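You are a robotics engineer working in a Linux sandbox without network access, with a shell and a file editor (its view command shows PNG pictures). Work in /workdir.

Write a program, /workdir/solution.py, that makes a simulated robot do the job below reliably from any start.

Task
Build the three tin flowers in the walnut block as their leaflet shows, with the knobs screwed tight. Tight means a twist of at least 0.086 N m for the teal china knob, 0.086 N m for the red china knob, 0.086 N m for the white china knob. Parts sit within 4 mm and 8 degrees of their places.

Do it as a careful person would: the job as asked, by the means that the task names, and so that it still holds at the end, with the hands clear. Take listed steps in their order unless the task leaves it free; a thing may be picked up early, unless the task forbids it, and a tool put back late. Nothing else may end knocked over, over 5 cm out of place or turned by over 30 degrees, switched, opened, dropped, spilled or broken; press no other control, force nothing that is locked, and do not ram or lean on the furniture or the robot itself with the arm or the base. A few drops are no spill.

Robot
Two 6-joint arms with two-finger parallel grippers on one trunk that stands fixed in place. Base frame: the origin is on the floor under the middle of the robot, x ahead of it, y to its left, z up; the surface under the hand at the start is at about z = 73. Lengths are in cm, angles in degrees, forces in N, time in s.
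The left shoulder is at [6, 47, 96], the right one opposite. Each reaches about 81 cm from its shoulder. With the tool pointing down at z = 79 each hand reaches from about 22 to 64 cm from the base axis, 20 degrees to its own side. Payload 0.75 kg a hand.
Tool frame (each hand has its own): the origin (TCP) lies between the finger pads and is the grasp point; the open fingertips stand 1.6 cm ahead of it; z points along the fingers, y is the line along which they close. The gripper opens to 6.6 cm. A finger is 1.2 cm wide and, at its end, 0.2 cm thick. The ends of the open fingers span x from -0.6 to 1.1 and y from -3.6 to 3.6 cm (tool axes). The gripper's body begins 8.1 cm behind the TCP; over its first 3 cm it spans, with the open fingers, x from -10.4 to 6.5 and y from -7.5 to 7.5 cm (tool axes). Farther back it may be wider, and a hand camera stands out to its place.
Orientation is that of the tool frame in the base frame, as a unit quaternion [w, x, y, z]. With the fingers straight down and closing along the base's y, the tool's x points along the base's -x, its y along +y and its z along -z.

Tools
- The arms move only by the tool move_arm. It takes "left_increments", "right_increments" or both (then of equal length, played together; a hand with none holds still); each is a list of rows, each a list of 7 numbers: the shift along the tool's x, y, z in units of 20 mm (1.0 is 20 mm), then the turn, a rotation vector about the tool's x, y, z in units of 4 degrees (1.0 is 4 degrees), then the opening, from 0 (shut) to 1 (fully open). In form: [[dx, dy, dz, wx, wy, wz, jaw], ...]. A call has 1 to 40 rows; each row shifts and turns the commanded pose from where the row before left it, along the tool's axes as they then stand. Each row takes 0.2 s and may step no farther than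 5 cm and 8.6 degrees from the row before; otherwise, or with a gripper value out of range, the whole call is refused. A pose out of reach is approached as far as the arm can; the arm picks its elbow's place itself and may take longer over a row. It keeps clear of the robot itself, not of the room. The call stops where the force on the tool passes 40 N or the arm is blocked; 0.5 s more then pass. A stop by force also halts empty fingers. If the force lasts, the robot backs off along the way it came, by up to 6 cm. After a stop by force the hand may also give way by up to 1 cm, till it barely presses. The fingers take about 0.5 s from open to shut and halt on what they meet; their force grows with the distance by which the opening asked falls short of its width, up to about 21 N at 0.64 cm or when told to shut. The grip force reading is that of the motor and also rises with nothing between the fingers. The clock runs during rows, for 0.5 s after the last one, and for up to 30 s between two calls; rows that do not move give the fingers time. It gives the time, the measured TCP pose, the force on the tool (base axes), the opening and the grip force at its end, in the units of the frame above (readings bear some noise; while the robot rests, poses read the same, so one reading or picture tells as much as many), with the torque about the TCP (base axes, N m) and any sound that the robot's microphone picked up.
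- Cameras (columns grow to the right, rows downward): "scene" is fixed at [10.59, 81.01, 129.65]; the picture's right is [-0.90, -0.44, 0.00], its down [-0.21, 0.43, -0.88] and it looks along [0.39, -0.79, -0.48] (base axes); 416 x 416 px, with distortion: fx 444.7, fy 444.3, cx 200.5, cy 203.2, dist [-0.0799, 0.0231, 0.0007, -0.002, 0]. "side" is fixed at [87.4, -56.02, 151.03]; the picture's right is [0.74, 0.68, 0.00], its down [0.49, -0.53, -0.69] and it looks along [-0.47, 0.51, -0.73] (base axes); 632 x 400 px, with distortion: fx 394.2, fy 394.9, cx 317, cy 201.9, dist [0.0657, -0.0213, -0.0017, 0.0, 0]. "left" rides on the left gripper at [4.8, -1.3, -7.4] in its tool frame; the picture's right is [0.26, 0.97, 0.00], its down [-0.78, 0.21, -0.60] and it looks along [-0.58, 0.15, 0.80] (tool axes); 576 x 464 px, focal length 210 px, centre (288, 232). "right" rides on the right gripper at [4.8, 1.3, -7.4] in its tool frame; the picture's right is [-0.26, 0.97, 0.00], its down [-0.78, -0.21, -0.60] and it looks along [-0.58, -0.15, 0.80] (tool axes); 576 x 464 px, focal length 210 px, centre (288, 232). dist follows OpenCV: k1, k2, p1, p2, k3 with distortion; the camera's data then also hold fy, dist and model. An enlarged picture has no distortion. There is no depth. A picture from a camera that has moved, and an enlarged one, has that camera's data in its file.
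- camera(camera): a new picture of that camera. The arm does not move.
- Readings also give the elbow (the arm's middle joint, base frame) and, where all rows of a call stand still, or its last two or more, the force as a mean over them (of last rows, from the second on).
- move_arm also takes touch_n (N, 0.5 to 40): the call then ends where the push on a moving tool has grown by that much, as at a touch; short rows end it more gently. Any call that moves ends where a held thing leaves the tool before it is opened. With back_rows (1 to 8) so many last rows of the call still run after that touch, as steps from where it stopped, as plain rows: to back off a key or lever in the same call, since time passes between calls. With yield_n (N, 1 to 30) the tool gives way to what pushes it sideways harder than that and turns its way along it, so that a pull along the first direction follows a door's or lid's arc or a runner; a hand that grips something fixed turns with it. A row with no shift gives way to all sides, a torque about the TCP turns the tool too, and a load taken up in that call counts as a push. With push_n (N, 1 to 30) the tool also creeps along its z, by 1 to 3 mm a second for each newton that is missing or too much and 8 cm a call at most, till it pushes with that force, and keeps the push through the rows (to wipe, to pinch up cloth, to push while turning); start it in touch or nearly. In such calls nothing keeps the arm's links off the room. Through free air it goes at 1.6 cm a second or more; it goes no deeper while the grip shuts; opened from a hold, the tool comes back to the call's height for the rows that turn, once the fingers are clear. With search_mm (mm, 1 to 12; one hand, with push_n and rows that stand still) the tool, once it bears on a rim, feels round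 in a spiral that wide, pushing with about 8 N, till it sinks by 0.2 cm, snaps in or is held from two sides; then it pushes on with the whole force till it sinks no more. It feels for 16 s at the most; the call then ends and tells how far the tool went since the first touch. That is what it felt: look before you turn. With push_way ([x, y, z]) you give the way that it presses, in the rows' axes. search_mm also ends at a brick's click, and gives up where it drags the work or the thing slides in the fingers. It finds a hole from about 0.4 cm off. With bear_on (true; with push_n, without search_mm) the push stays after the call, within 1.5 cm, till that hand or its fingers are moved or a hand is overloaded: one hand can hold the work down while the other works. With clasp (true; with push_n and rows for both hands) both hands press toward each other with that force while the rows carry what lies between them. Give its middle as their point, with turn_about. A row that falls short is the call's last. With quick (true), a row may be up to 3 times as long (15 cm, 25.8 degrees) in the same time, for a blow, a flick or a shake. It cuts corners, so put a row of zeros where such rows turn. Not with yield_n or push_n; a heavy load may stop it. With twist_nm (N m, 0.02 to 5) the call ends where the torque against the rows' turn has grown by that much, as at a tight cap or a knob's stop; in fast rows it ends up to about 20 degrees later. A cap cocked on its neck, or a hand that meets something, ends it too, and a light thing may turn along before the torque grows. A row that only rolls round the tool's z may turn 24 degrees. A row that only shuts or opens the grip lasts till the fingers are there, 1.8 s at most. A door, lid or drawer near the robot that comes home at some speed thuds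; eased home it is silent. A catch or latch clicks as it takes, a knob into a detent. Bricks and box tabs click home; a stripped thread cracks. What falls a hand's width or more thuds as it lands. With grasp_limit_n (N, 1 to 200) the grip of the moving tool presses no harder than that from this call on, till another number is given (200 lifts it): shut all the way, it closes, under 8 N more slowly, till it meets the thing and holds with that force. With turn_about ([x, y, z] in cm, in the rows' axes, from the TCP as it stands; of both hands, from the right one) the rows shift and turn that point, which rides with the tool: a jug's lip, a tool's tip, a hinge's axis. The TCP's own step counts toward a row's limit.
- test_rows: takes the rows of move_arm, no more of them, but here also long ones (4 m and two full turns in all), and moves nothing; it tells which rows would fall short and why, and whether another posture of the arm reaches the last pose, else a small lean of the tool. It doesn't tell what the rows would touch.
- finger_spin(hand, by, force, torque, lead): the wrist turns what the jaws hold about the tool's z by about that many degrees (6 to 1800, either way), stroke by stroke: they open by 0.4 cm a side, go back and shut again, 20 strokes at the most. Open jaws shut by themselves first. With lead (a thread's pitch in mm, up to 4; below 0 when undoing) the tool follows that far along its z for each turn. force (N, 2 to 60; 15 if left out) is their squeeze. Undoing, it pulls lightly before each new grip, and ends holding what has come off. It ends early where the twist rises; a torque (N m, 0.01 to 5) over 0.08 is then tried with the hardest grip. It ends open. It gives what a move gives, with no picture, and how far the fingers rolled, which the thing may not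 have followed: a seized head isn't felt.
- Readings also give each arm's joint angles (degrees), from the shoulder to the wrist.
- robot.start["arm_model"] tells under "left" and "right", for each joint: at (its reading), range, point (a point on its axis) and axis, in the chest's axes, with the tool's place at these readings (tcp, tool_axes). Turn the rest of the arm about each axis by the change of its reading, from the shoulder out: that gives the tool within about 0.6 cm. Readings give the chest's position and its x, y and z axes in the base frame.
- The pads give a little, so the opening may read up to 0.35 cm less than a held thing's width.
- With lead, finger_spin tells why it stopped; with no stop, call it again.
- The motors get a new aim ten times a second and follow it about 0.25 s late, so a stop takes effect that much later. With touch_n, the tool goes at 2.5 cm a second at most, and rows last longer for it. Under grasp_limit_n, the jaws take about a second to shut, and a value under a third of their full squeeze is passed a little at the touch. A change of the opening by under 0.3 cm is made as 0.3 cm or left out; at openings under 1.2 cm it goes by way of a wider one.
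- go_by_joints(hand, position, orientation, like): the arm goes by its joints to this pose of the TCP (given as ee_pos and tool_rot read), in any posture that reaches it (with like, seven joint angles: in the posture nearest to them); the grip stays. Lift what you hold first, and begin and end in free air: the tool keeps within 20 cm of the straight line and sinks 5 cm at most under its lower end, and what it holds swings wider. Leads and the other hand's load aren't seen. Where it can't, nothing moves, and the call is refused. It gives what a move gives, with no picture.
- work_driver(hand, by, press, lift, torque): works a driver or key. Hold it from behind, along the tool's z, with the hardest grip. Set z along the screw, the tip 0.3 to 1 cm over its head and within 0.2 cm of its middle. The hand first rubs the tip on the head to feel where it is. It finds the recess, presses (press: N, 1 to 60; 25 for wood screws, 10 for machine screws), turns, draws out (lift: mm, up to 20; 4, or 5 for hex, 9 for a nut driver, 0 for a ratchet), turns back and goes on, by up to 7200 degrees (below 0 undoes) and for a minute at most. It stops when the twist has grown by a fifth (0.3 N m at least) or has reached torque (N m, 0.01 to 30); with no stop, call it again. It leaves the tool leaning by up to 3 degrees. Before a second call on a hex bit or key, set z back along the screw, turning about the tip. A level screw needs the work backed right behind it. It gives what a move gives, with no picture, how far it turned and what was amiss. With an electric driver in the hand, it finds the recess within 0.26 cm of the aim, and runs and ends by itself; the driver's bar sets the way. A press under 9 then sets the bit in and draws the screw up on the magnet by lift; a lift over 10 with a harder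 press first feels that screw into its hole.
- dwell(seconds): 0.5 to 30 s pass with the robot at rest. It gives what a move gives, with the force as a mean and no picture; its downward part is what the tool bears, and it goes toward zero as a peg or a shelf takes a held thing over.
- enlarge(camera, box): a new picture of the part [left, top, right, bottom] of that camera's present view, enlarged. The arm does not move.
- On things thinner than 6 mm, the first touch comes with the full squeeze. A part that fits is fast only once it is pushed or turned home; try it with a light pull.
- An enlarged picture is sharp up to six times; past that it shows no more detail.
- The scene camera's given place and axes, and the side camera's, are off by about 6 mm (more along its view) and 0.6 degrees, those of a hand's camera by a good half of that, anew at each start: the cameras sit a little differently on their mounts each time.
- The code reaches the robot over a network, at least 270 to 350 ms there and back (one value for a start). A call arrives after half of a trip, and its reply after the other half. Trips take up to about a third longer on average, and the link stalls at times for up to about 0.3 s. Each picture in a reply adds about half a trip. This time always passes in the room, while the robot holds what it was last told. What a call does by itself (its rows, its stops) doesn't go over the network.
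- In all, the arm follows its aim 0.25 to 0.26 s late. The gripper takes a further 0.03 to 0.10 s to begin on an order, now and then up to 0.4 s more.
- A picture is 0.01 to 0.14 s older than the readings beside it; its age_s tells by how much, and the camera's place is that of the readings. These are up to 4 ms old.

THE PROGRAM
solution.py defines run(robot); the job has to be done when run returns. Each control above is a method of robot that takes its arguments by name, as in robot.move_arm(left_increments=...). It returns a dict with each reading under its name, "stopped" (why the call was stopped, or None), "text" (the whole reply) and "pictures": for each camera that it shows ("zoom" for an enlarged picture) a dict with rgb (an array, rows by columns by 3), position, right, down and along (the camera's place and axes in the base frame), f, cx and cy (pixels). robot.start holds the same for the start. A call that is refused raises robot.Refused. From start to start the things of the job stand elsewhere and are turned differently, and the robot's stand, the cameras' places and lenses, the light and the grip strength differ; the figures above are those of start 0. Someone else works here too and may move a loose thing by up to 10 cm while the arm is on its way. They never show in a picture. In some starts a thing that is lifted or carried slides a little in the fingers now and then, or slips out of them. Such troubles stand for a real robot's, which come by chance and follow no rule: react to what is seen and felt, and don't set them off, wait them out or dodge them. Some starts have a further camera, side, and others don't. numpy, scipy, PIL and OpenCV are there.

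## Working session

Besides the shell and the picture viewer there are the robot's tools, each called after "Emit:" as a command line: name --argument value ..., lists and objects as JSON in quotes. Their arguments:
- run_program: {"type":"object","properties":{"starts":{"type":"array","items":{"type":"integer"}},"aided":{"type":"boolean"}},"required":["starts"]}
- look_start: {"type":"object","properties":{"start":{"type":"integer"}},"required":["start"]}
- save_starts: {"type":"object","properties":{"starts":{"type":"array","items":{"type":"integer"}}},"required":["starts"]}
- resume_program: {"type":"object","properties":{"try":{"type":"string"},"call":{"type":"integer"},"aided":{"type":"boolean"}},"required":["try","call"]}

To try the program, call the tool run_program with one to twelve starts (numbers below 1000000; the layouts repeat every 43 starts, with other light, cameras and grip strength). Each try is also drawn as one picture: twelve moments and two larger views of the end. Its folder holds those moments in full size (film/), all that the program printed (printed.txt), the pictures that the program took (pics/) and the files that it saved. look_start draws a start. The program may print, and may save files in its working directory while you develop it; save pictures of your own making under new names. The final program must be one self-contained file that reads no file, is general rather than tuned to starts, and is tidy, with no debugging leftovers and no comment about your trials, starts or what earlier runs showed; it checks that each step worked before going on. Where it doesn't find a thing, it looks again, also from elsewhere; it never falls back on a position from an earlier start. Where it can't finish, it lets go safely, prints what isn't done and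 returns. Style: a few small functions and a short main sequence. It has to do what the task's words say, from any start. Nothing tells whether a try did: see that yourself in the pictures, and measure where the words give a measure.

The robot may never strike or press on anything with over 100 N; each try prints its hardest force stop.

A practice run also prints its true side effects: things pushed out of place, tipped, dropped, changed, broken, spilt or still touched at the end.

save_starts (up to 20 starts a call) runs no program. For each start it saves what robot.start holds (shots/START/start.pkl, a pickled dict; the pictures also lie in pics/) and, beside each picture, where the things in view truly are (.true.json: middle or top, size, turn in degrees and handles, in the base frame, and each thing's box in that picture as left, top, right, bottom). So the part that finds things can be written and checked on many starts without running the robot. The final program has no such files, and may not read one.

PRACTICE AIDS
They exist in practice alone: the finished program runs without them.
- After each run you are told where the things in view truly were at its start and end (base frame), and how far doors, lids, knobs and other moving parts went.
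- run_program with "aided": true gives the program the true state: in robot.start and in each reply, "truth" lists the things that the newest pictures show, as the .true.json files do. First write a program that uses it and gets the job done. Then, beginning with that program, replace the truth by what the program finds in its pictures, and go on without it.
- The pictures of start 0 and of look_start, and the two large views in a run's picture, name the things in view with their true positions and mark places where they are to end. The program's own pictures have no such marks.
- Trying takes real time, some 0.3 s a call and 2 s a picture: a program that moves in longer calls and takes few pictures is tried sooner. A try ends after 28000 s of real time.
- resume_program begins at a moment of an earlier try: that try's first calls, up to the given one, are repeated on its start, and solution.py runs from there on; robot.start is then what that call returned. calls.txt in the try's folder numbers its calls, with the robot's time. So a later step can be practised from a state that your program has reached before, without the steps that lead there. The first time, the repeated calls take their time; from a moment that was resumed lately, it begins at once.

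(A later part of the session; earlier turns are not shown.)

```bash
cd /workdir && cat src/c_shapes.py src/d_view.py
```

```text
# ---------------------------------------------------------------- what the things look like

MAT_LEVEL = 74.2  # over the floor; once the arms are calibrated, all places count from the middle of the mat's top
TABLE_Z = -1.2
MAT_SIDES = np.array([16.45, 37.0, 16.45, 37.0])  # from the mat's middle: ahead, left, back, right
TABLE_SIDES = np.array([60.6, 49.4, 21.4, 69.5])
TABLE_HUE = np.array([-0.205, -0.04])  # hues are counted from the mat's

# Paints: the direction (degrees) and distance of their hue from the mat's, and their log brightness against it.
PAINTS = dict(green=((188, 225), (0.31, 9), (-9, 9)), brass=((145, 172), (0.48, 9), (-9, 9)),
              copper=((112, 143), (0.58, 9), (-9, 9)), walnut=((108, 143), (0.25, 0.75), (-9, -0.3)),
              dark=((90, 178), (0.05, 0.35), (-9, -0.5)), silver=((112, 152), (0.1, 0.2), (-1, 9)),
              white=((112, 155), (0.1, 0.28), (-0.35, 9)), teal=((235, 275), (0.22, 9), (-9, 9)),
              red=((75, 112), (0.5, 9), (-9, 9)), any=((-1, 361), (-1, 9), (-9, 9)))
GLARE = -0.11, 0.11, 0.4

UPRIGHT, TIPPED, LYING, UPTURNED = (0, 0), (8, 55), (65, 115), (180, 180)  # ranges of tilt

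# Sections of the gripper in the tool frame: z, then from and to in x and in y (a finger's from its opening).
FINGER = np.array([(-8.5, -2.1, 2.1, 0.9, 2.5), (-6.2, -2.7, 2.6, 0.9, 2.5), (-5.3, -2.95, 2.9, 0.85, 2.55),
                   (-3.7, -2.35, 1.85, 0.62, 2.4), (1.67, -0.27, 0.8, -0.03, 0.13)])


def lathe(profile, angles=np.arange(0, 360, 15), waves=0.0):
    """Rings of a turned piece. A profile row holds radius, height and how deep the waves cut in."""
    radius, height, depth = np.array([(*row, 0)[:3] for row in profile], float).T[:, :, None]
    radius, angles = np.maximum(radius - depth * waves, 1e-3), np.radians(angles)
    return np.stack(np.broadcast_arrays(radius * np.cos(angles), radius * np.sin(angles), height), -1)


def slab(profile, middle=(0, 0, 0)):
    """Rings of a piece with square corners. A profile row holds half length, half width and height."""
    return np.array([[(x, y, z), (-x, y, z), (-x, -y, z), (x, -y, z)] for x, y, z in profile]) + middle


def box(x, y, bottom, top, middle=(0, 0, 0)):
    return slab([(1e-3, 1e-3, bottom), (x, y, bottom), (x, y, top), (1e-3, 1e-3, top)], middle)


def share_out(sizes, each):
    """One sample for so much of the summed sizes: the item that it falls in, and how far along that."""
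    ends = np.cumsum(sizes)
    marks = np.arange(each / 2, sizes.sum(), each)
    items = np.searchsorted(ends, marks)
    return items, ((ends[items] - marks) / sizes[items])[:, None]


def spread_out(points, count, spacing=1.0):
    """So many of these points, each as far as can be from those before."""
    chosen, distances = [], np.full(len(points), np.inf)
    for _ in range(count):
        chosen.append(points[distances.argmax()])
        distances = np.minimum(distances, length(points - chosen[-1]) / spacing)
    return np.array(chosen)


class Shape:
    """A solid made of stacks of rings, with points along its edges and over its skin."""

    def __init__(self, *pieces, spacing=0.07, grain=0.3, crease=0.85, rests=(UPRIGHT,), fold=12):
        self.rests, self.fold = rests, fold  # the tilts at which it lies still; its symmetry about z
        faces, normals, edges = [], [], []
        for rings in pieces:
            ahead = np.roll(rings, -1, 1)
            normal = unit(np.cross(ahead[1:] - rings[:-1], rings[1:] - ahead[:-1]))
            faces.append(np.stack([rings[:-1], ahead[:-1], ahead[1:], rings[1:]], 2).reshape(-1, 4, 3))
            normals.append(normal.reshape(-1, 3))
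            edges += [np.stack(group, 2).reshape(-1, 4, 3) for group in (
                (rings[1:-1], ahead[1:-1], normal[:-1], normal[1:]),
                (rings[:-1], rings[1:], normal, np.roll(normal, 1, 1)))]
        self.faces, self.normals, edges = (np.concatenate(group) for group in (faces, normals, edges))
        items, shares = share_out(length(edges[:, 1] - edges[:, 0]), spacing)
        start, end, self.sides = edges[items, 0], edges[items, 1], edges[items, 2:]
        self.points, self.tangents = start + shares * (end - start), unit(end - start)
        self.sharp = np.sum(self.sides[:, 0] * self.sides[:, 1], 1) < crease
        a, b, c, d = np.swapaxes(self.faces, 0, 1)
        items, u = share_out(length(np.cross(c - a, d - b)) / 2, grain ** 2)
        v = np.arange(len(u))[:, None] * 0.618 % 1
        self.skin = (a[items] * u + b[items] * (1 - u)) * v + (d[items] * u + c[items] * (1 - u)) * (1 - v)
        self.corners = spread_out(np.r_[self.faces[:, 0], self.skin], 130)
        self.height = self.faces[..., 2].max()
        self.middle = UP * self.height / 2
        self.radius = length(self.skin - self.middle).max()

    def hides(self, eye, points):
        """Which of these points the solid hides from an eye."""
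        depths = np.sum((self.faces[:, 0] - eye) * self.normals, 1)
        corners, normals, rays = self.faces[depths < 0] - eye, self.normals[depths < 0], points - eye
        walls = np.cross(corners, np.roll(corners, -1, 1))
        hidden = (rays - 0.12 * unit(rays)) @ normals.T < depths[depths < 0]
        for wall in np.swapaxes(walls, 0, 1):
            hidden &= rays @ wall.T <= 0
        return hidden.any(1)

    def edges(self, eye):
        """Points on the outline and on the creases that an eye sees, and the directions of these lines."""
        facing = np.sum(self.sides * (eye - self.points)[:, None], 2) > 0
        seen = np.flatnonzero((facing[:, 0] != facing[:, 1]) | (facing[:, 0] & self.sharp))
        seen = seen[~self.hides(eye, self.points[seen])]
        return self.points[seen], self.tangents[seen]


def make_finger(side):
    rings = np.array([[(x1, y1, z), (x0, y1, z), (x0, y0, z), (x1, y0, z)] for z, x0, x1, y0, y1 in FINGER])
    return Shape((rings * [1, side, 1])[:, ::side], grain=0.12)


def fingers_at(tool, width):
    return [(finger, tool @ frame([0, side * width / 2, 0])) for finger, side in zip(FINGERS, (1, -1))]


def tube(profile, **waves):
    """A turned piece with a bore for the stem."""
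    top = profile[-1][1]
    return lathe([(0.335, 0.1), (0.45, 0), *profile, (0.335, top), (0.335, 0.1)], **waves)


def make_sleeve():
    outline = np.array([(0.72, -0.2), (1.5, -0.75), (2.28, -0.68), (3.13, 0), (2.28, 0.68), (1.5, 0.75), (0.72, 0.2)])
    rings = [np.c_[(outline - [2, 0]) * size + [2, 0], np.full(7, side)]
             for size, side in ((1e-3, -1), (1, -1), (1, 1), (1e-3, 1))]
    leaf = np.array(rings) @ [[1, 0, 0.52], [0, 1, 0], [-0.04, 0, 0.075]] + [0, 0, 0.06]
    return Shape(tube([(0.8, 0), (0.8, 2.13), (0.72, 2.2)]), leaf, leaf * [-1, -1, 1], rests=(UPRIGHT, TIPPED, LYING, UPTURNED), fold=2)


def make_spindle(height):
    beads = [(0.895 - 0.055 * np.cos(z * 2 * np.pi / 1.6), z) for z in np.linspace(0.4, height - 0.4, round(height / 0.4) - 1)]
    return Shape(tube([(0.7, 0), (0.82, 0.14), *beads, (0.82, height - 0.14), (0.7, height)]), rests=(UPRIGHT, LYING))


def make_tin():
    angles = np.arange(0, 360, 5)
    profile = [(1.65, 0), (2.88, 1.3, 0.29), (2.78, 1.33, 0.29), (1.6, 0.2)]
    return Shape(tube(profile, angles=angles, waves=1 - np.abs(np.cos(np.radians(angles * 6)))), rests=(UPRIGHT, TIPPED, UPTURNED))


def make_pinion():
    angles = np.add.outer(np.arange(0, 360, 30), [-9.6, -4, 4, 9.6]).ravel()
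    profile = [(1.39, 0, 0.28), (1.39, 0.3, 0.28), (0.8, 0.3), (0.8, 1.12), (0.72, 1.2)]
    return Shape(tube(profile, angles=angles, waves=np.tile([1, 0, 0, 1], 12)), rests=(UPRIGHT, TIPPED, (115, 150), UPTURNED))


def make_knob():
    angles = np.arange(0, 360, 9)
    profile = [(0, 1.2), (0.335, 1.2), (0.335, 0), (0.7, 0), (0.7, 0.38), (1.22, 0.72, 0.08), (1.31, 1.0, 0.09),
               (1.31, 1.68, 0.09), (1.05, 2.0, 0.05), (0.4, 2.18), (0, 2.2)]
    return Shape(lathe(profile, angles, np.sin(np.radians(angles * 5)) ** 2), crease=0.55, rests=(UPRIGHT, TIPPED, LYING, UPTURNED), fold=10)


def make_stem(height):
    return Shape(box(0.59, 0.59, 0, 3.2), lathe([(0.295, 3.2), (0.295, height - 0.1), (0.2, height), (0, height)]),
                 rests=(UPRIGHT, LYING), fold=4)


def make_block():
    body = slab([(1e-3, 1e-3, 0), (11.2, 4.2, 0), (11.2, 4.2, 1.47), (10.8, 3.8, 1.58), (10.8, 3.8, 3.78),
                 (1e-3, 1e-3, 3.8)])
    holes = [slab([(0.72, 0.72, 3.8), (0.67, 0.67, 3.8), (0.63, 0.63, 3.6)], (x, 0, 0)) for x in (-7.2, 0, 7.2)]
    return Shape(body, *holes, grain=0.6, fold=2)


BLOCK = make_block()
FINGERS = make_finger(1), make_finger(-1)
SLEEVE, TIN, PINION, KNOB = make_sleeve(), make_tin(), make_pinion(), make_knob()
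SHORT_SPINDLE, LONG_SPINDLE = make_spindle(3.2), make_spindle(6.4)
SHORT_STEM, MIDDLE_STEM, TALL_STEM = make_stem(7.8), make_stem(11.05), make_stem(14.3)
FIXTURES = Shape(box(1.4, 8.5, 0, 1.6, (12, 24.5, 0)), *(box(1.6, 1.6, 0, 0.8, (3, y, 0)) for y in (20, 29)), grain=0.4)
LEAFLET = Shape(np.concatenate([slab([(1e-3, 1e-3, 0), (11, 21, 0)], (11, 0, 0)), slab([(0.2, 21, 26.5)], (15, 0, 0))]),
                grain=0.8)
MAT_RIM = Shape(slab([(*MAT_SIDES[:2], -0.6), (*MAT_SIDES[:2], 0)]))
GRIPPER = Shape(box(3.35, 7.6, -11, -8.1, (0.15, 0, 0)), box(3.75, 2.2, -14, -9.2, (-6.95, 0, 0)),
                box(1.5, 2.7, -9.5, -6.4, (5, 0, 0)), box(4, 4, -23, -11), grain=0.5)


# ---------------------------------------------------------------- pictures

def colour_of(rgb):
    """The hue, as log ratios of blue and of red to green (alike in light and shade), and the log brightness."""
    return np.log(np.maximum(rgb, 0) + 4) @ np.float32([[0, 1, 0], [-1, -1, 1], [1, 0, 0]])


def is_mat(colour):
    return (length(colour[..., :2]) < 0.07) & (colour[..., 2] > -1.1)


def is_table(colour):
    return (length(colour[..., :2] - TABLE_HUE) < 0.09) & (colour[..., 2] > -1.2)


@lru_cache(8)
def tones_of(view):
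    return cv2.GaussianBlur(np.log(view.rgb.astype(np.float32) + 25), (0, 0), 0.9)


def mat_colour(pictures):
    """The mat is the bluest large thing in sight; its colour gives a camera's cast and brightness."""
    rgb = np.concatenate([cv2.resize(picture, None, fx=0.25, fy=0.25, interpolation=cv2.INTER_AREA).reshape(-1, 3)
                          for picture in pictures]).astype(float)
    colours = colour_of(rgb[rgb.min(1) > 80])
    blueness = colours[:, 0] - colours[:, 1]
    centre = np.median(colours[blueness > np.percentile(blueness, 92)], 0)
    for _ in range(5):
        centre = np.median(colours[length((colours - centre)[:, :2]) < 0.04], 0)
    return centre.astype(np.float32)


class View:
    """A picture from a hand camera, with the state of the arm when it was taken."""

    def __init__(self, arm, picture):
        self.arm, self.joints, self.width, self.rgb = arm, arm.joints, arm.width, picture["rgb"]
        self.focal, self.centre = picture["f"], np.array([picture["cx"], picture["cy"]]) - 0.5
        self.size = np.array(self.rgb.shape[1::-1])
        axes = Rotation.from_matrix(np.transpose([picture[name] for name in ("right", "down", "along")])).as_matrix()
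        self.in_tool = inverse(arm.forward(arm.joints)) @ frame(picture["position"], axes)
        self.place()

    def place(self):
        """Work out the true poses with the arm's present calibration, and mask the fingers."""
        self.tool = self.arm.tool(self.joints)
        self.pose = self.tool @ self.in_tool @ self.arm.mount
        self.fingers = cv2.dilate(self.cover(fingers_at(self.tool, self.width)), np.ones((9, 9)))

    def project(self, points):
        local = (points - self.pose[:3, 3]) @ self.pose[:3, :3]
        return local[..., :2] / np.maximum(local[..., 2:], 0.5) * self.focal + self.centre

    def cover(self, solids):
        """Mask of the pixels that these solids cover."""
        mask = np.zeros(self.rgb.shape[:2], np.uint8)
        for shape, pose in solids:
            for corners in np.clip(self.project(apply(pose, shape.faces)), -3e4, 3e4):
                cv2.fillConvexPoly(mask, (corners * 16).astype(np.int32), 1, shift=4)
        return mask

    def takes_in(self, pixels):
        return np.all((pixels > 1) & (pixels < self.size - 2), -1)

    def shows(self, pixels):
        return self.takes_in(pixels) & (sample(self.fingers, pixels, cv2.INTER_NEAREST) == 0)

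    @cached_property
    def paints(self):
        """For each pixel one bit a paint that it may show, and a last bit for the bare mat or table."""
        colour = colour_of(cv2.GaussianBlur(self.rgb.astype(np.float32), (0, 0), 0.7)) - self.arm.cast
        colour[self.rgb.min(2) > 232] = GLARE
        polar = heading_of(colour) % 360, length(colour[..., :2]), colour[..., 2]
        masks = [np.all([(low < value) & (value < high) for value, (low, high) in zip(polar, ranges)], 0)
                 for ranges in PAINTS.values()]
        bare = [length(colour[..., :2] - TABLE_HUE * share) < 0.06 for share in (0, 0.35, 0.7, 1.05)]
        masks.append(np.any(bare, 0) & (colour[..., 2] > -0.9))
        return sum(mask.astype(np.uint16) << bit for bit, mask in enumerate(masks))

    def votes(self, paint):
        """A picture that is 1 for this paint, -1 for bare ground, a little under 0 for other things."""
        mine, bare = (self.paints >> bit & 1 > 0 for bit in (list(PAINTS).index(paint), len(PAINTS)))
        return np.where(bare, -1, np.where(mine, 1, -0.3)).astype(np.float32) * (self.fingers == 0)


def snap(arm):
    arm.full = View(arm, arm.robot.camera(camera=arm.side)["pictures"][arm.side])
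    return arm.full


def zoom(arm, points, margin=1.0):
    """An enlarged picture that takes in these points and so many cm around them."""
    whole = arm.full
    local = apply(inverse(arm.pose @ whole.in_tool @ arm.mount), points)
    depths = np.maximum(local[:, 2:], 2)
    low, high = (pick((local[:, :2] + shift) / depths, 0) * whole.focal + whole.centre
                 for pick, shift in ((np.min, -margin), (np.max, margin)))
    half = whole.size / 2 * np.clip(np.max((high - low) / whole.size), 1 / 6, 0.9)
    middle = np.clip((low + high) / 2, half, whole.size - half)
    box = [int(edge) for edge in np.r_[middle - half, middle + half].round()]
    return View(arm, arm.robot.enlarge(camera=arm.side, box=box)["pictures"]["zoom"])


def sample(image, pixels, how=cv2.INTER_LINEAR):
    if not pixels.size:
        return np.zeros(pixels.shape[:-1] + image.shape[2:], image.dtype)
    grid = np.clip(pixels, -9, 3e4).astype(np.float32).reshape(len(pixels), -1, 2)
    values = cv2.remap(image, grid, None, how, borderMode=cv2.BORDER_REPLICATE)
    return values.reshape(pixels.shape[:-1] + image.shape[2:])


def refine(residuals, values, prior, spread, noise, rounds=3):
    """Robust least squares, with each value held near its prior by its spread."""
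    values = np.array(values, float)
    for _ in range(rounds):
        errors = residuals(values) / noise
        slopes = np.array([(residuals(values + step) / noise - errors) * 1e3 for step in np.diag(spread) * 1e-3])
        start, change = (values - prior) / spread, np.zeros(len(values))
        for _ in range(4):
            weighted = slopes / (1 + (errors + change @ slopes) ** 2 / 4)
            change = -np.linalg.solve(weighted @ slopes.T + np.eye(len(values)), weighted @ errors + start)
        values += change * spread
    return values
```

```bash
cd /workdir && cat src/e_calib.py src/f_fit.py src/g_find.py
```

```text
# ---------------------------------------------------------------- calibration on the edges of mat and table

def borders(layout):
    """Points along the edges of the mat (first half) and of the table, and their outward directions."""
    ways = np.repeat([[1, 0, 0], [0, 1, 0], [-1, 0, 0], [0, -1, 0]], 50, axis=0)
    share = np.tile(np.linspace(0.01, 0.99, 50), 4)
    points, outward = [], []
    for sides, height, yaw in ((MAT_SIDES, MAT_LEVEL, layout[2]), (layout[4:], MAT_LEVEL + TABLE_Z, layout[2] + layout[3])):
        out, before, after = (np.repeat(np.roll(sides, shift), 50) for shift in (0, 1, -1))
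        along = share * (before + after) - before
        pose = frame([*layout[:2], height], yawed(yaw))
        points.append(apply(pose, ways * out[:, None] + np.cross(UP, ways) * along[:, None]))
        outward.append(ways @ pose[:3, :3].T)
    return np.concatenate(points), np.concatenate(outward)


def match_borders(view, layout, reach):
    """Search across the expected edges; gives the matched points' numbers, and the lines they are seen on."""
    points, ways = borders(layout)
    pixels = view.project(points)
    numbers = np.flatnonzero(view.shows(pixels) & ((points - view.pose[:3, 3]) @ view.pose[:3, 2] > 5)
                             & ((np.arange(len(points)) < len(points) / 2) | (reach < 12)))
    points, ways, pixels = points[numbers], ways[numbers], pixels[numbers]
    normals = unit(view.project(points + np.cross(UP, ways) * 0.01) - pixels)[:, ::-1] * [1, -1]
    normals *= np.sign(np.sum(normals * (view.project(points + ways * 0.01) - pixels), 1))[:, None]
    steps = np.arange(-reach - 8, reach + 8.1, 0.5)
    lines = pixels[:, None] + normals[:, None] * steps[:, None]
    rgb = ndimage.gaussian_filter1d(sample(view.rgb.astype(np.float32), lines), 1.5, axis=1)
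    colour, seen = colour_of(rgb) - view.arm.cast, view.shows(lines)
    mat, table = is_mat(colour) & seen, is_table(colour) & seen
    on_mat = (numbers < 200)[:, None]
    inner, outer = np.where(on_mat, mat, table), np.where(on_mat, table, seen & ~table & ~mat)
    fits = np.roll(inner, 5, 1) & np.roll(inner, 12, 1) & np.roll(outer, -15, 1) & (np.abs(steps) <= reach)
    change = np.gradient(rgb, axis=1)
    strength = np.where(on_mat, -change[..., 2], length(change))
    best, rows = (strength * fits).argmax(1).clip(1, len(steps) - 2), np.arange(len(numbers))
    before, peak, after = (strength[rows, best + shift] for shift in (-1, 0, 1))
    found = fits[rows, best] & (peak > 1.5) & (peak >= np.maximum(before, after))
    offsets = steps[best] + 0.25 * (before - after) / (before - 2 * peak + after - 1e-9)
    return numbers[found], normals[found], (np.sum(pixels * normals, 1) + offsets)[found]


def calibrate(arms, views):
    """Fit each arm's joint offsets, base and camera mount, and the mat's place, to the pictures; gives the mat's pose."""
    per_arm = [1, 0.4, 0.5, 3, 3, 3] + [0.2] * 3 + [0.4] * 2 + [0.35] * 3 + [0.25] * 3
    prior = np.r_[np.zeros(34), 44, -2, 0, 0, TABLE_SIDES]
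    spread = np.r_[per_arm, per_arm, 6, 8, 1.5, 1, 0.7, 0.7, 0.7, 0.7]

    def adopt(values):
        for arm, own in zip(arms, values[:34].reshape(2, 17)):
            arm.offsets, arm.mount = own[:6], frame(own[11:14], turn(own[14:]))
            arm.base = frame(arm.shoulder + own[6:9], turn([*own[9:11], 0])) @ frame(-arm.shoulder)
            mine = [view for view in views if view.arm is arm]
            for view, tool in zip(mine, arm.tool(np.array([view.joints for view in mine]))):
                view.pose = tool @ view.in_tool @ arm.mount

    def residuals(values):
        adopt(values)
        points = borders(values[34:])[0]
        return np.concatenate([np.sum(view.project(points[numbers]) * normals, 1) - places
                               for view, (numbers, normals, places) in zip(views, matches)])

    values = prior
    for reach in (70, 50, 30, 16, 10, 5, 3):
        matches = [match_borders(view, values[34:], reach) for view in views]
        values = refine(residuals, values, prior, spread, reach / 6, rounds=2)
        errors = residuals(values)
        for view in views:
            view.place()
    if len(errors) < 300 or np.median(np.abs(errors)) > 0.6:
        raise Trouble("the hand cameras could not be calibrated on the mat")
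    mat = frame([*values[34:36], MAT_LEVEL], yawed(values[36]))
    for arm in arms:
        arm.base = inverse(mat) @ arm.base
    for view in views:
        view.place()
    return mat


# ---------------------------------------------------------------- fitting a shape to the edges in pictures

CHANCE = np.random.default_rng(0).standard_normal((500, 6)) * np.linspace(0, 1.6, 500)[:, None]


def edges_near(view, shape, pose, reach, others):
    """A shape's edge points, their cross directions, and how far along these, and how clearly, the picture has edges."""
    eye = view.pose[:3, 3]
    points, tangents = shape.edges(apply(inverse(pose), eye))
    points, tangents = apply(pose, points), tangents @ pose[:3, :3].T
    pixel = max((apply(pose, shape.middle) - eye) @ view.pose[:3, 2], 3) / view.focal
    across = np.cross(tangents, unit(points - eye))
    sizes = length(across) * view.takes_in(view.project(points))
    keep = share_out(sizes, max(sizes.sum() / 250, pixel * 30, 1))[0]
    for other, place in fingers_at(view.tool, view.width - 0.1) + list(others):
        keep = keep[~other.hides(apply(inverse(place), eye), apply(inverse(place), points[keep]))]
    points, across = points[keep], unit(across[keep])
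    steps = np.arange(-int(reach / pixel) - 6, int(reach / pixel) + 7)
    pixels = view.project(points)
    way = (view.project(points + across * pixel) - pixels)[:, None]
    lines, aside = pixels[:, None] + way * steps[:, None], way[..., ::-1] * [1, -1]
    left, middle, right = (sample(tones_of(view), lines + aside * side) for side in (-1.5, 0, 1.5))
    slope = length(np.gradient(left + middle + right, axis=1)) / 3
    before, after = np.roll(slope, 1, 1), np.roll(slope, -1, 1)
    clear = slope ** 2 / (slope ** 2 + length(right - left) ** 2 / 4 + 0.015 ** 2)
    clear *= (slope > before) & (slope >= after) & view.takes_in(lines) & (np.abs(steps) < steps[-1] - 1)
    places = (steps + 0.5 * (before - after) / np.minimum(before - 2 * slope + after, -1e-6)) * pixel
    best = np.argsort(np.abs(steps) * 0.3 / steps[-1] - clear, 1)[:, :6]
    return (points, across, np.take_along_axis(places, best, 1), np.take_along_axis(clear, best, 1),
            np.full(len(points), 0.02 + 0.7 * pixel))


def fit(shape, pose, views, spread, axes=None, others=()):
    """Move a pose till the shape's edges lie on those in the views; gives it, and the share of edges that were found.

    Spread is how far off it may be: along, then about, the given axes (else those of the base, at its middle)."""
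    axes, spread = frame(apply(pose, shape.middle)) if axes is None else axes, np.array(spread, float)
    total, fitted = np.zeros(6), pose
    reach = 2.5 * (spread[:3].max() + np.radians(spread[3:].max()) * shape.height / 2) + 0.1
    for scale in (1, 0.5, 0.2, 0, 0):
        points, across, places, clear, noise = (np.concatenate(group) for group in zip(
            *(edges_near(view, shape, fitted, max(reach * scale, 0.15), others) for view in views)))
        if len(points) < 12:
            return pose, 0.0
        turning = np.radians(np.cross(points - axes[:3, 3], across))
        slopes = np.hstack([across @ axes[:3, :3], turning @ axes[:3, :3]]) * spread
        blur = noise + 0.25 * scale * length(slopes)

        def agreement(changes, width):
            misses = (places - (changes @ slopes.T)[..., None]).astype(np.float32)
            return clear / (1 + (misses / width[:, None]) ** 2) ** 2

        trials = CHANCE * scale if scale else CHANCE[:1]
        scores = agreement(trials, blur * 1.5).max(2).mean(1) - 0.002 * np.sum((trials + total) ** 2, 1)
        change = trials[scores.argmax()]
        for width in np.linspace(blur * 1.5, (blur + noise) * 0.75, 8):
            shares = agreement(change, width) ** 2
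            weighted = slopes.T * shares.max(1) ** 0.5 / (2 * width) ** 2
            aims = np.sum(shares * places, 1) / (shares.sum(1) + 1e-9)
            change = np.linalg.solve(weighted @ slopes + np.eye(6), weighted @ aims - total)
        total += change
        fitted = axes @ frame(total[:3] * spread[:3], turn(total[3:] * spread[3:])) @ inverse(axes) @ pose
    return fitted, agreement(change, noise * 2).max(1).mean()


# ---------------------------------------------------------------- finding things

CELL = 0.4
GROUND = grid(np.arange(-19.8, 36, CELL), np.arange(-60, 48, CELL), [0])[:, :, 0]
AROUND = lathe([(3, -1), (1.5, 2)], np.arange(0, 360, 45)).reshape(-1, 3)


def floor(points):
    """The height of the mat or the table under these points."""
    return np.where((np.abs(points[..., 0]) < MAT_SIDES[0]) & (np.abs(points[..., 1]) < MAT_SIDES[1]), 0, TABLE_Z)


def skin_of(solids):
    return np.concatenate([apply(pose, shape.skin) for shape, pose in solids])


def room(spots, solids):
    """How far these spots are from the nearest of these solids, seen from above (10 at most)."""
    return np.minimum(cKDTree(skin_of(solids)[:, :2]).query(spots[..., :2], distance_upper_bound=10)[0], 10)


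def evidence(views, paint, points):
    """How far the views agree that these points are inside a thing of this paint (1) or in free air (-1)."""
    total, weight = np.zeros(points.shape[:-1]), np.full(points.shape[:-1], 2.0)
    outline = grid(*np.c_[points.reshape(-1, 3).min(0), points.reshape(-1, 3).max(0)]).reshape(-1, 3)
    for view in views:
        corners = view.project(outline)
        if np.all(corners.max(0) > 0) and np.all(corners.min(0) < view.size):
            column, row = np.moveaxis(np.clip(view.project(points) + 1.5, 0, view.size + 1).astype(int), -1, 0)
            votes = np.pad(view.votes(paint), 1)[row, column] * view.focal / length(points - view.pose[:3, 3])
            total, weight = total + votes, weight + np.abs(votes)
    return total / weight


def look_up(volume, corner, points):
    cells = np.clip(np.round((points - corner) / CELL).astype(int), 0, np.array(volume.shape) - 1)
    return volume[cells[..., 0], cells[..., 1], cells[..., 2]]


def find_leaflet(views):
    """The pose of the leaflet's stand, from the patch of table that it hides beyond the mat."""
    hidden = evidence(views, "any", GROUND[:, :, None] + UP * TABLE_Z)
    inside = np.array([(0.6, y, 0) for y in range(-20, 21)] + [(x, y, 0) for x in range(1, 6) for y in (-20.3, 20.3)])
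    outside = np.where(inside[:, :1] < 1, inside * [-1, 1, 1], inside * [1, 1.08, 1])
    spots, best = grid(np.arange(17, 33, CELL), np.arange(-15, 15, CELL), [TABLE_Z]).reshape(-1, 1, 3), []
    for rotation in map(yawed, range(-30, 31)):
        inner, outer = (look_up(hidden, GROUND[0, 0], spots + points @ rotation.T).mean(1) for points in (inside, outside))
        best.append((np.max(inner - outer), frame(spots[np.argmax(inner - outer), 0], rotation)))
    return max(best, key=lambda trial: trial[0])[1]


def painted(views, paint, spots):
    """The evidence of a paint just over these spots of the ground."""
    return np.max([evidence(views, paint, spots + UP * (floor(spots)[..., None] + z)) for z in (0.3, 0.9, 1.5)], 0)


def peak(strength):
    """The spot where a map of the ground is strongest; None if it is weak everywhere."""
    smooth = ndimage.gaussian_filter(strength, 0.7 / CELL) * (strength > 0.15)
    spot = GROUND.reshape(-1, 3)[smooth.argmax()]
    return spot + UP * (floor(spot) + 1) if smooth.max() > 0.15 else None


def peaks(strength):
    found = []
    while len(found) < 20 and (spot := peak(strength)) is not None:
        found.append(spot)
        strength = strength * (length(GROUND - spot) > 4)
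    return found


def best_views(views, points, count=3):
    """Views that show these points large, and from different sides."""
    rays = np.array([points.mean(0) - view.pose[:3, 3] for view in views])
    merits = np.array([view.shows(view.project(points)).mean() ** 3 * view.focal for view in views]) / length(rays)
    merits, chosen = merits * np.clip(-unit(rays)[:, 2] * 4 - 1.8, 0.1, 1), []
    while len(chosen) < count and merits.max() > 0.3:
        chosen.append(views[merits.argmax()])
        merits = merits * np.clip(length(unit(rays) - unit(rays[merits.argmax()])) / 0.7, 0, 1)
    return chosen


def misfit_map(view, paint, spot, others):
    """For each pixel, how badly a point of a thing of this paint near this spot would lie there."""
    votes, pixel = view.votes(paint), length(spot - view.pose[:3, 3]) / view.focal
    misfit = 0
    for weight, mask in ((0.4, (votes > 0) > view.cover(others)), (0.6, votes > -1)):
        mask = cv2.morphologyEx(mask.astype(np.uint8), cv2.MORPH_CLOSE, np.ones((int(0.2 / pixel) | 1,) * 2))
        distance = cv2.distanceTransform(1 - mask, cv2.DIST_L2, 3) - cv2.distanceTransform(mask, cv2.DIST_L2, 3)
        misfit = misfit + weight * np.sqrt(np.clip(distance * pixel + 0.1, 0.03, 2))
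    return misfit


def guess(shape, tilts, spots, views, maps):
    """The pose, on the ground near these spots and within these tilts, that keeps a shape inside its outlines best."""
    chance, count = np.random.default_rng(0), 1500
    trials = np.c_[chance.choice(spots[:, :2], count), chance.uniform([0, tilts[0], 0], [360, tilts[1], 360], (count, 3))]
    for size in np.geomspace(0.7, 0.04, 16):
        rotations = Rotation.from_euler("ZYZ", trials[:, 2:], degrees=True).as_matrix()
        points = (shape.corners - shape.middle) @ np.swapaxes(rotations, 1, 2) + (trials[:, :3] * [1, 1, 0])[:, None]
        lifts = (floor(points) - points[..., 2]).max(1)
        points[..., 2] += lifts[:, None]
        best = np.argsort(sum(sample(misfit, view.project(points)).mean(1) for view, misfit in zip(views, maps)))[:20]
        pose = frame([*trials[best[0], :2], lifts[best[0]]], rotations[best[0]]) @ frame(-shape.middle)
        steps = size * np.r_[0.7, 0.7, np.full(3, 70 / shape.radius)]
        trials = np.r_[trials[best], np.repeat(trials[best], 10, 0) + steps * chance.standard_normal((200, 5))]
        trials[:, 3] = trials[:, 3].clip(*tilts)
    return pose


def explained(views, paint, shape, pose, others):
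    """The area of its paint that a solid covers in the views, less that of the bare ground."""
    areas = []
    for view in views:
        ray = apply(inverse(view.pose) @ pose, shape.middle)
        covered = view.cover([(shape, pose)]) > view.cover(others)
        areas.append(np.sum(view.votes(paint) * covered) * ray[2] ** 3 / length(ray) / view.focal ** 2)
    return np.mean(areas)


def fit_lying(shape, pose, views, others, slack=0.15):
    """Fit a thing that lies on the ground, from more than one turn about its own axis."""
    angle, flat = min(6, 20 / shape.radius), abs(pose[2, 2]) > 0.999
    spread = [slack, slack, *((0.02, 0.3, 0.3) if flat else (0.1, angle, angle)), angle]
    spins = (0, 180 / shape.fold) if shape.fold > 4 else (0,)
    fits = [fit(shape, pose @ frame(rotation=yawed(spin)), views, spread, others=others) for spin in spins]
    fits.append(fit(shape, max(fits, key=lambda result: result[1])[0], views, spread, others=others))
    return max(fits, key=lambda result: result[1])


def identify(views, paint, shapes, spots, spot, others):
    """Which of these shapes lies at a spot, and how; None if none does."""
    maps, trials = [misfit_map(view, paint, spot, others) for view in views], []
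    for shape in dict.fromkeys(shapes):
        near = spots[length((spots - spot)[:, :2]) < shape.radius]
        for tilts in shape.rests:
            pose = guess(shape, tilts, near, views, maps)
            trials.append((explained(views, paint, shape, pose, others) * (0.93 if np.ptp(tilts) else 1), shape, pose))
    best, merit, log = None, 0, []
    for area, shape, pose in sorted(trials, key=lambda trial: -trial[0]):
        if area > max(merit / 0.8, 0.7 * max(trial[0] for trial in trials)):
            pose, share = fit_lying(shape, pose, views, others)
            log.append((area, share, pose, shape))
            if area * share > merit and share > 0.3:
                best, merit = (shape, pose), area * share
    locate.log.append((paint, spot, log))
    return best


def locate(views, paint, shapes, region, others):
    """Explain what the views show of a paint, in a region of the ground, by these shapes."""
    strength = painted(views, paint, GROUND).clip(0) * region
    spots, found, shapes = GROUND[strength > 0.15], [], list(shapes)
    for _ in range(len(shapes) + 3):
        spot = peak(strength)
        if spot is None or not shapes:
            break
        seen_in = best_views(views, spot + AROUND)
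        solid = seen_in and identify(seen_in, paint, shapes, spots, spot, [
            other for other in others + found if room(spot, [other]) < 8])
        if solid:
            found.append(solid)
            shapes.remove(solid[0])
        strength[room(GROUND, [solid]) < 0.7 if solid else length(GROUND - spot * [1, 1, 0]) < 2.5] = 0
    return found
locate.log = []
```

```bash
cd /workdir && cat src/h_plan.py src/j_survey.py exp/collect.py tmp/dat.py tmp/s6.py tmp/off.py
```

```text
# ---------------------------------------------------------------- keeping clear of things

def hand_points():
    """Points over the hand, denser toward the tips; the way that each goes as the jaws open, and its safety margin."""
    pieces = [spread_out(shape.skin, 190, 4.7 - shape.skin[:, 2]) for shape in (*FINGERS, GRIPPER)]
    points = np.concatenate(pieces)
    return points, np.repeat([[0, 0.5, 0], [0, -0.5, 0], [0, 0, 0]], 190, 0), 0.14 - 0.06 * points[:, 2]


HAND, OPENS, MARGINS = hand_points()


def obstacles(solids):
    return cKDTree(skin_of(solids))


def gaps(points, tree, most=2.5):
    """How far these points are from the obstacles and from the ground."""
    return np.minimum(tree.query(points, distance_upper_bound=most)[0], points[..., 2] - floor(points) + 0.45).clip(None, most)


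def clearance(arm, joints, opening, tree):
    """The least gap that hand and forearm leave, at each of these joint readings."""
    tools, elbows = arm.tool(joints), apply(arm.base, arm.elbow(joints + arm.offsets))
    hand = apply(tools, HAND + np.multiply.outer(opening, OPENS))
    forearm = np.linspace(apply(tools, [0, 0, -arm.hand]), elbows, 9)[1:6]
    return np.minimum((gaps(hand, tree, 4) - MARGINS).min(-1), gaps(forearm, tree, 8).min(0) - 4.5)


def effort(arm, ways, opening, tree):
    """How awkward it is to take the tool through a few poses, for many such ways at once; infinite if it can't."""
    total = np.where(ways[0][..., 2, 2] < -0.45, 0, np.inf)
    for tools in ways:
        left = np.isfinite(total)
        if left.any():
            slack = arm.slack(arm.solve(tools[left]))
            total[left] = np.maximum(total[left], np.where(slack > 0, (1 - slack / 12).clip(0) ** 2, np.inf))
    worst = np.zeros_like(total)
    for tools in ways:
        left = np.isfinite(total + worst)
        if left.any():
            gap = clearance(arm, arm.solve(tools[left]), np.broadcast_to(opening, left.shape)[left], tree)
            worst[left] = np.maximum(worst[left], np.where(gap > 0.05, 4 * (1 - gap / 0.9).clip(0) ** 2, np.inf))
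    return total + worst


def within_reach(arm, pose):
    """This pose, drawn toward the shoulder as far as it takes to reach it."""
    inward = unit((apply(arm.base, arm.shoulder) - pose[:3, 3]) * [1, 1, 0])
    poses = shifted(pose, np.arange(0, 20, 0.5)[:, None] * inward)
    return poses[np.argmax(arm.solve(poses)[:, 2] > arm.LIMITS[0, 2])]


def route(arm, start, goal, opening, tree, load=None):
    """Joint readings that lead up, across and down to a goal, as low as the obstacles allow; load: points in the hand."""
    def gap(path):
        least = clearance(arm, path, opening, tree)
        return least if load is None else np.minimum(least, gaps(apply(arm.tool(path), load), tree).min(-1) - 0.3)

    def stairs(pose, rise):
        return arm.solve(between(pose, within_reach(arm, shifted(pose, UP * rise)), 1.5))

    best, ends = (-9, None), gap(arm.solve(np.array([start, goal])))
    for first, last in sorted(grid(*[[0, 3, 7, 12, 18]] * 2).reshape(-1, 2).tolist(), key=sum):
        up, down = stairs(start, first), stairs(goal, last)
        across = arm.sweep(up[-1], down[-1])
        finely = np.linspace(up[-1], down[-1], 3 * len(across))
        merit = min(gap(finely).min() - 1.5, gap(up).min() - min(ends[0], 1) + 0.3, gap(down).min() - min(ends[1], 1) + 0.3)
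        if merit > best[0]:
            best = merit, np.r_[up[1::2], [up[-1]] * 2 * bool(first), across, [down[-1]] * bool(last), down[-2::-2],
                                [arm.solve(goal)]] if False else None
    return best


# ---------------------------------------------------------------- choosing a grasp

PAD = np.array([0.27, 0, 1.2])  # the point between the pads that is brought to a part's axis
# Where each part may be gripped: the height on its axis, its thickness there, and how unwillingly.
HOLDS = {SLEEVE: [(1.75, 1.6, 0)], TIN: [(1.0, 5.7, 0)], PINION: [(1.05, 1.6, 0), (0.3, 2.75, 6)], KNOB: [(1.35, 2.6, 0)],
         SHORT_SPINDLE: [(2.4, 1.85, 0)], LONG_SPINDLE: [(5.6, 1.85, 0), (4.0, 1.85, 0.3)],
         **{stem: [(stem.height - 2.5, 0.6, 0), (2.7, 1.2, 6)] for stem in (SHORT_STEM, MIDDLE_STEM, TALL_STEM)}}


# ---------------------------------------------------------------- looking over the table

# For the left arm, in the robot's frame: x, y, z, heading and lean.
LOOKOUTS = [(30, 15, 104, 0, 0), (44, 8, 98, -10, 20), (34, 16, 98, -50, -15), (42, 14, 101, -45, 8),
            (38, 26, 98, -90, 12), (40, 32, 103, -150, -5), (55, 39, 99, -126, 23), (57, 45, 103, -110, -2),
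            (36, 46, 99, -56, 23), (30, 36, 98, -20, -5), (46, 24, 99, 10, 12), (55, 27, 99, 67, 3),
            (44, 36, 103, 60, -5)]
PARKED = 26, 42, 104, 0, 0


def visit(arm, x, y, z, heading, lean):
    pose = frame([x, arm.sign * y, z], pointing(arm.sign * heading, lean))
    arm.follow(arm.sweep(arm.joints, arm.backward(pose)))


def look_around(arms):
    views = []
    for arm in arms:
        for lookout in LOOKOUTS:
            visit(arm, *lookout)
            views.append(snap(arm))
        visit(arm, *PARKED)
    return views


def look_closer(arms, views, spots):
    """Enlarged pictures of these spots, each from the lookouts that showed it best."""
    choices, closer = [best_views(views, spot + AROUND) for spot in spots], []
    for arm in arms:
        for view in views:
            mine = [spot for spot, chosen in zip(spots, choices) if view in chosen and view.arm is arm]
            if mine:
                arm.follow(arm.sweep(arm.joints, view.joints))
                closer += [zoom(arm, spot + AROUND, 1.5) for spot in mine]
        visit(arm, *PARKED)
    return closer
import pickle
def dumpv(v): return dict({k:x for k,x in v.__dict__.items() if k in('joints','width','focal','centre','size','in_tool')},side=v.arm.side,png=cv2.imencode('.png',v.rgb)[1])
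def run(robot):
    arms=[Arm(robot,'left'),Arm(robot,'right')];views=look_around(arms)
    for a in arms: a.cast=mat_colour([v.rgb for v in views if v.arm is a])
    mat=calibrate(arms,views)
    hidden,face=find_leaflet(views)
    region=~hidden&(cKDTree(FIXTURES.skin[:,:2]).query(GROUND[...,:2])[0]>.5)&(GROUND[...,1]>-52)&(GROUND[...,1]<48.5)&(GROUND[...,0]<28)
    spots,ev=painted(views,'walnut',region);k=spots[ev>.3]
    region&=cKDTree(k[:,:2]).query(GROUND[...,:2])[0]>.9
    spots=peaks(views,'any',region);print(len(spots))
    W=[dumpv(v) for v in views]
    closer=look_closer(arms,views,spots)
    pickle.dump(dict(mat=mat,spots=spots,wide=W,close=[dumpv(v) for v in closer],arms=[{k:x for k,x in a.__dict__.items() if k not in('robot','reply','full')} for a in arms]),open('data.pkl','wb'))
from off import *
SH={'walnut block':BLOCK,'middle stem':MIDDLE_STEM,'tall stem':TALL_STEM,'short stem':SHORT_STEM,'leaf sleeve':SLEEVE,'short green spindle':SHORT_SPINDLE,'long green spindle':LONG_SPINDLE,'copper tart tin':TIN,'silver tart tin':TIN,'brass tart tin':TIN,'dark pinion':PINION,'teal china knob':KNOB}
NM={v:k for k,v in dict(block=BLOCK,sleeve=SLEEVE,shortsp=SHORT_SPINDLE,longsp=LONG_SPINDLE,tin=TIN,pinion=PINION,knob=KNOB,stem1=SHORT_STEM,stem2=MIDDLE_STEM,stem3=TALL_STEM).items()}
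def mtruth(s):
    T=json.load(open(f'/workdir/shots/{s%43}/pics/000_scene.true.json'))['things'];t=[t for t in T if t['name']=='tall stem'][0]
    G=frame([12,24.5,0])@inverse(frame([*t['centre'][:2],MAT_LEVEL],yawed(t['yaw']+90)))
    for t in T: t['c']=apply(G,t['centre']);t['y']=t['yaw']+heading_of(G[:3,0])
    return T
def data(run):
    D=pickle.load(open(f'/workdir/runs/{run}/data.pkl','rb'));arms=[]
    for d in D['arms']: a=Arm.__new__(Arm);a.__dict__.update(d);arms.append(a)
    def mk(d):
        v=View.__new__(View);v.__dict__.update(d);v.rgb=cv2.imdecode(d['png'],1);v.arm=arms[d['side']=='right'];del v.png;v.place();return v
    return arms,[mk(d) for d in D['wide']],[mk(d) for d in D['close']],D,mtruth(int(run.split('start')[1]))
def draw(v,items,text='',gain=1.2):
    im=np.clip(v.rgb*float(gain),0,255).astype('u1')
    for shape,pose,col in items:
        p=v.project(apply(pose,shape.edges(apply(inverse(pose),v.pose[:3,3]))[0]))
        for x,y in p: cv2.circle(im,(int(round(x*16)),int(round(y*16))),16,col,-1,cv2.LINE_AA,4)
    cv2.putText(im,text,(5,20),0,.7,(255,255,0),2);return im
from dat import *
for st in sys.argv[2:]:
    run=f'{sys.argv[1]}_start{st}';arms,W,C,D,T=data(run);t0=time.process_time();views=W+C
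    LF=find_leaflet(W);solids=[];out=[];locate.log.clear();fixed=[(FIXTURES,np.eye(4)),(LEAFLET,LF)];qs=[]
    for paint,shapes in (('walnut',[BLOCK]),('green',[SLEEVE]*3+[SHORT_SPINDLE,LONG_SPINDLE]),('copper',[TIN]),('brass',[TIN]),('silver',[TIN]),('red',[KNOB]),('teal',[KNOB]),('white',[KNOB]),('dark',[PINION]*3)):
        spots=room(GROUND,fixed+solids)>.7
        n=len(locate.log);F=locate(W if paint=='walnut' else views,paint,shapes,spots,solids);solids+=F
        for s,P in F:
            c=apply(P,s.middle);ts=[t for t in T if SH[t['name']] is s and (paint in t['name'] or paint in('green','dark','walnut'))];t=min(ts,key=lambda t:length(t['c']-c),default=None)
            tr=[tr for pa,top,tr in locate.log[n:] if any(x[2] is P for x in tr)][0];tr=sorted(tr,key=lambda x:-x[0]*x[1])
            rivals=[x for x in tr if x[3] is not s or x[2][:3,2]@P[:3,2]<.95];qs.append(f'{paint[:2]}{tr[0][1]*100:.0f}/{(rivals[0][0]*rivals[0][1]/tr[0][0]/tr[0][1] if rivals else 0)*100:.0f}')
            if t is None: bad=tilt_of(P)>5;e=0;t=dict(tilt='?')
            else: e=length(t['c']-c);dy=wrap(heading_of(P[:3,0])-t['y'],180) if s.fold==2 and t['tilt']<10 else 0;bad=e>.65 or abs(tilt_of(P)-t['tilt'])>6 or abs(dy)>6
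            if bad: out.append(f"*{paint} {c.round(1)} e{e:.1f} true tilt {t['tilt']}: "+', '.join(f'{NM[x[3]]} a{x[0]:.1f} q{x[1]:.2f} t{tilt_of(x[2]):.0f}' for x in tr[:3]))
        if len(F)<len(shapes): out.append(f'*MISSING {paint}')
    print(st,f'{time.process_time()-t0:.0f}s',LF[:2,3],round(heading_of(LF[:3,0])),*qs,*['\n    '+o for o in out],flush=True)
import sys,glob,pickle,json,time; sys.path.insert(0,'/workdir')
from mont import mont
for f in sorted(glob.glob('/workdir/src/[a-y]_*.py')): exec(compile(open(f).read(),f,'exec'))
np.set_printoptions(precision=2,suppress=True,linewidth=220,floatmode='fixed',sign=' ')
class Fake: pass
def load(run):
    D=pickle.load(open(run+'/survey.pkl','rb'));R=Fake();R.start=D['start']
    arms=[Arm(R,'left'),Arm(R,'right')];views=[]
    for e in D['log']:
        a=arms[e['side']=='right'];a.read(e['r']);views.append(View(a,e['pic']))
    for a in arms: a.cast=mat_colour([v.rgb for v in views if v.arm is a])
    return arms,views
def truth(run):
    s=int(run.split('start')[1])%43
    return json.load(open(f'/workdir/shots/{s}/pics/000_scene.true.json'))['things']
def outline(im,mask,col=(255,0,0)):
    cs,_=cv2.findContours(mask.astype('u1'),cv2.RETR_LIST,cv2.CHAIN_APPROX_NONE);cv2.drawContours(im,cs,-1,col,1);return im
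```

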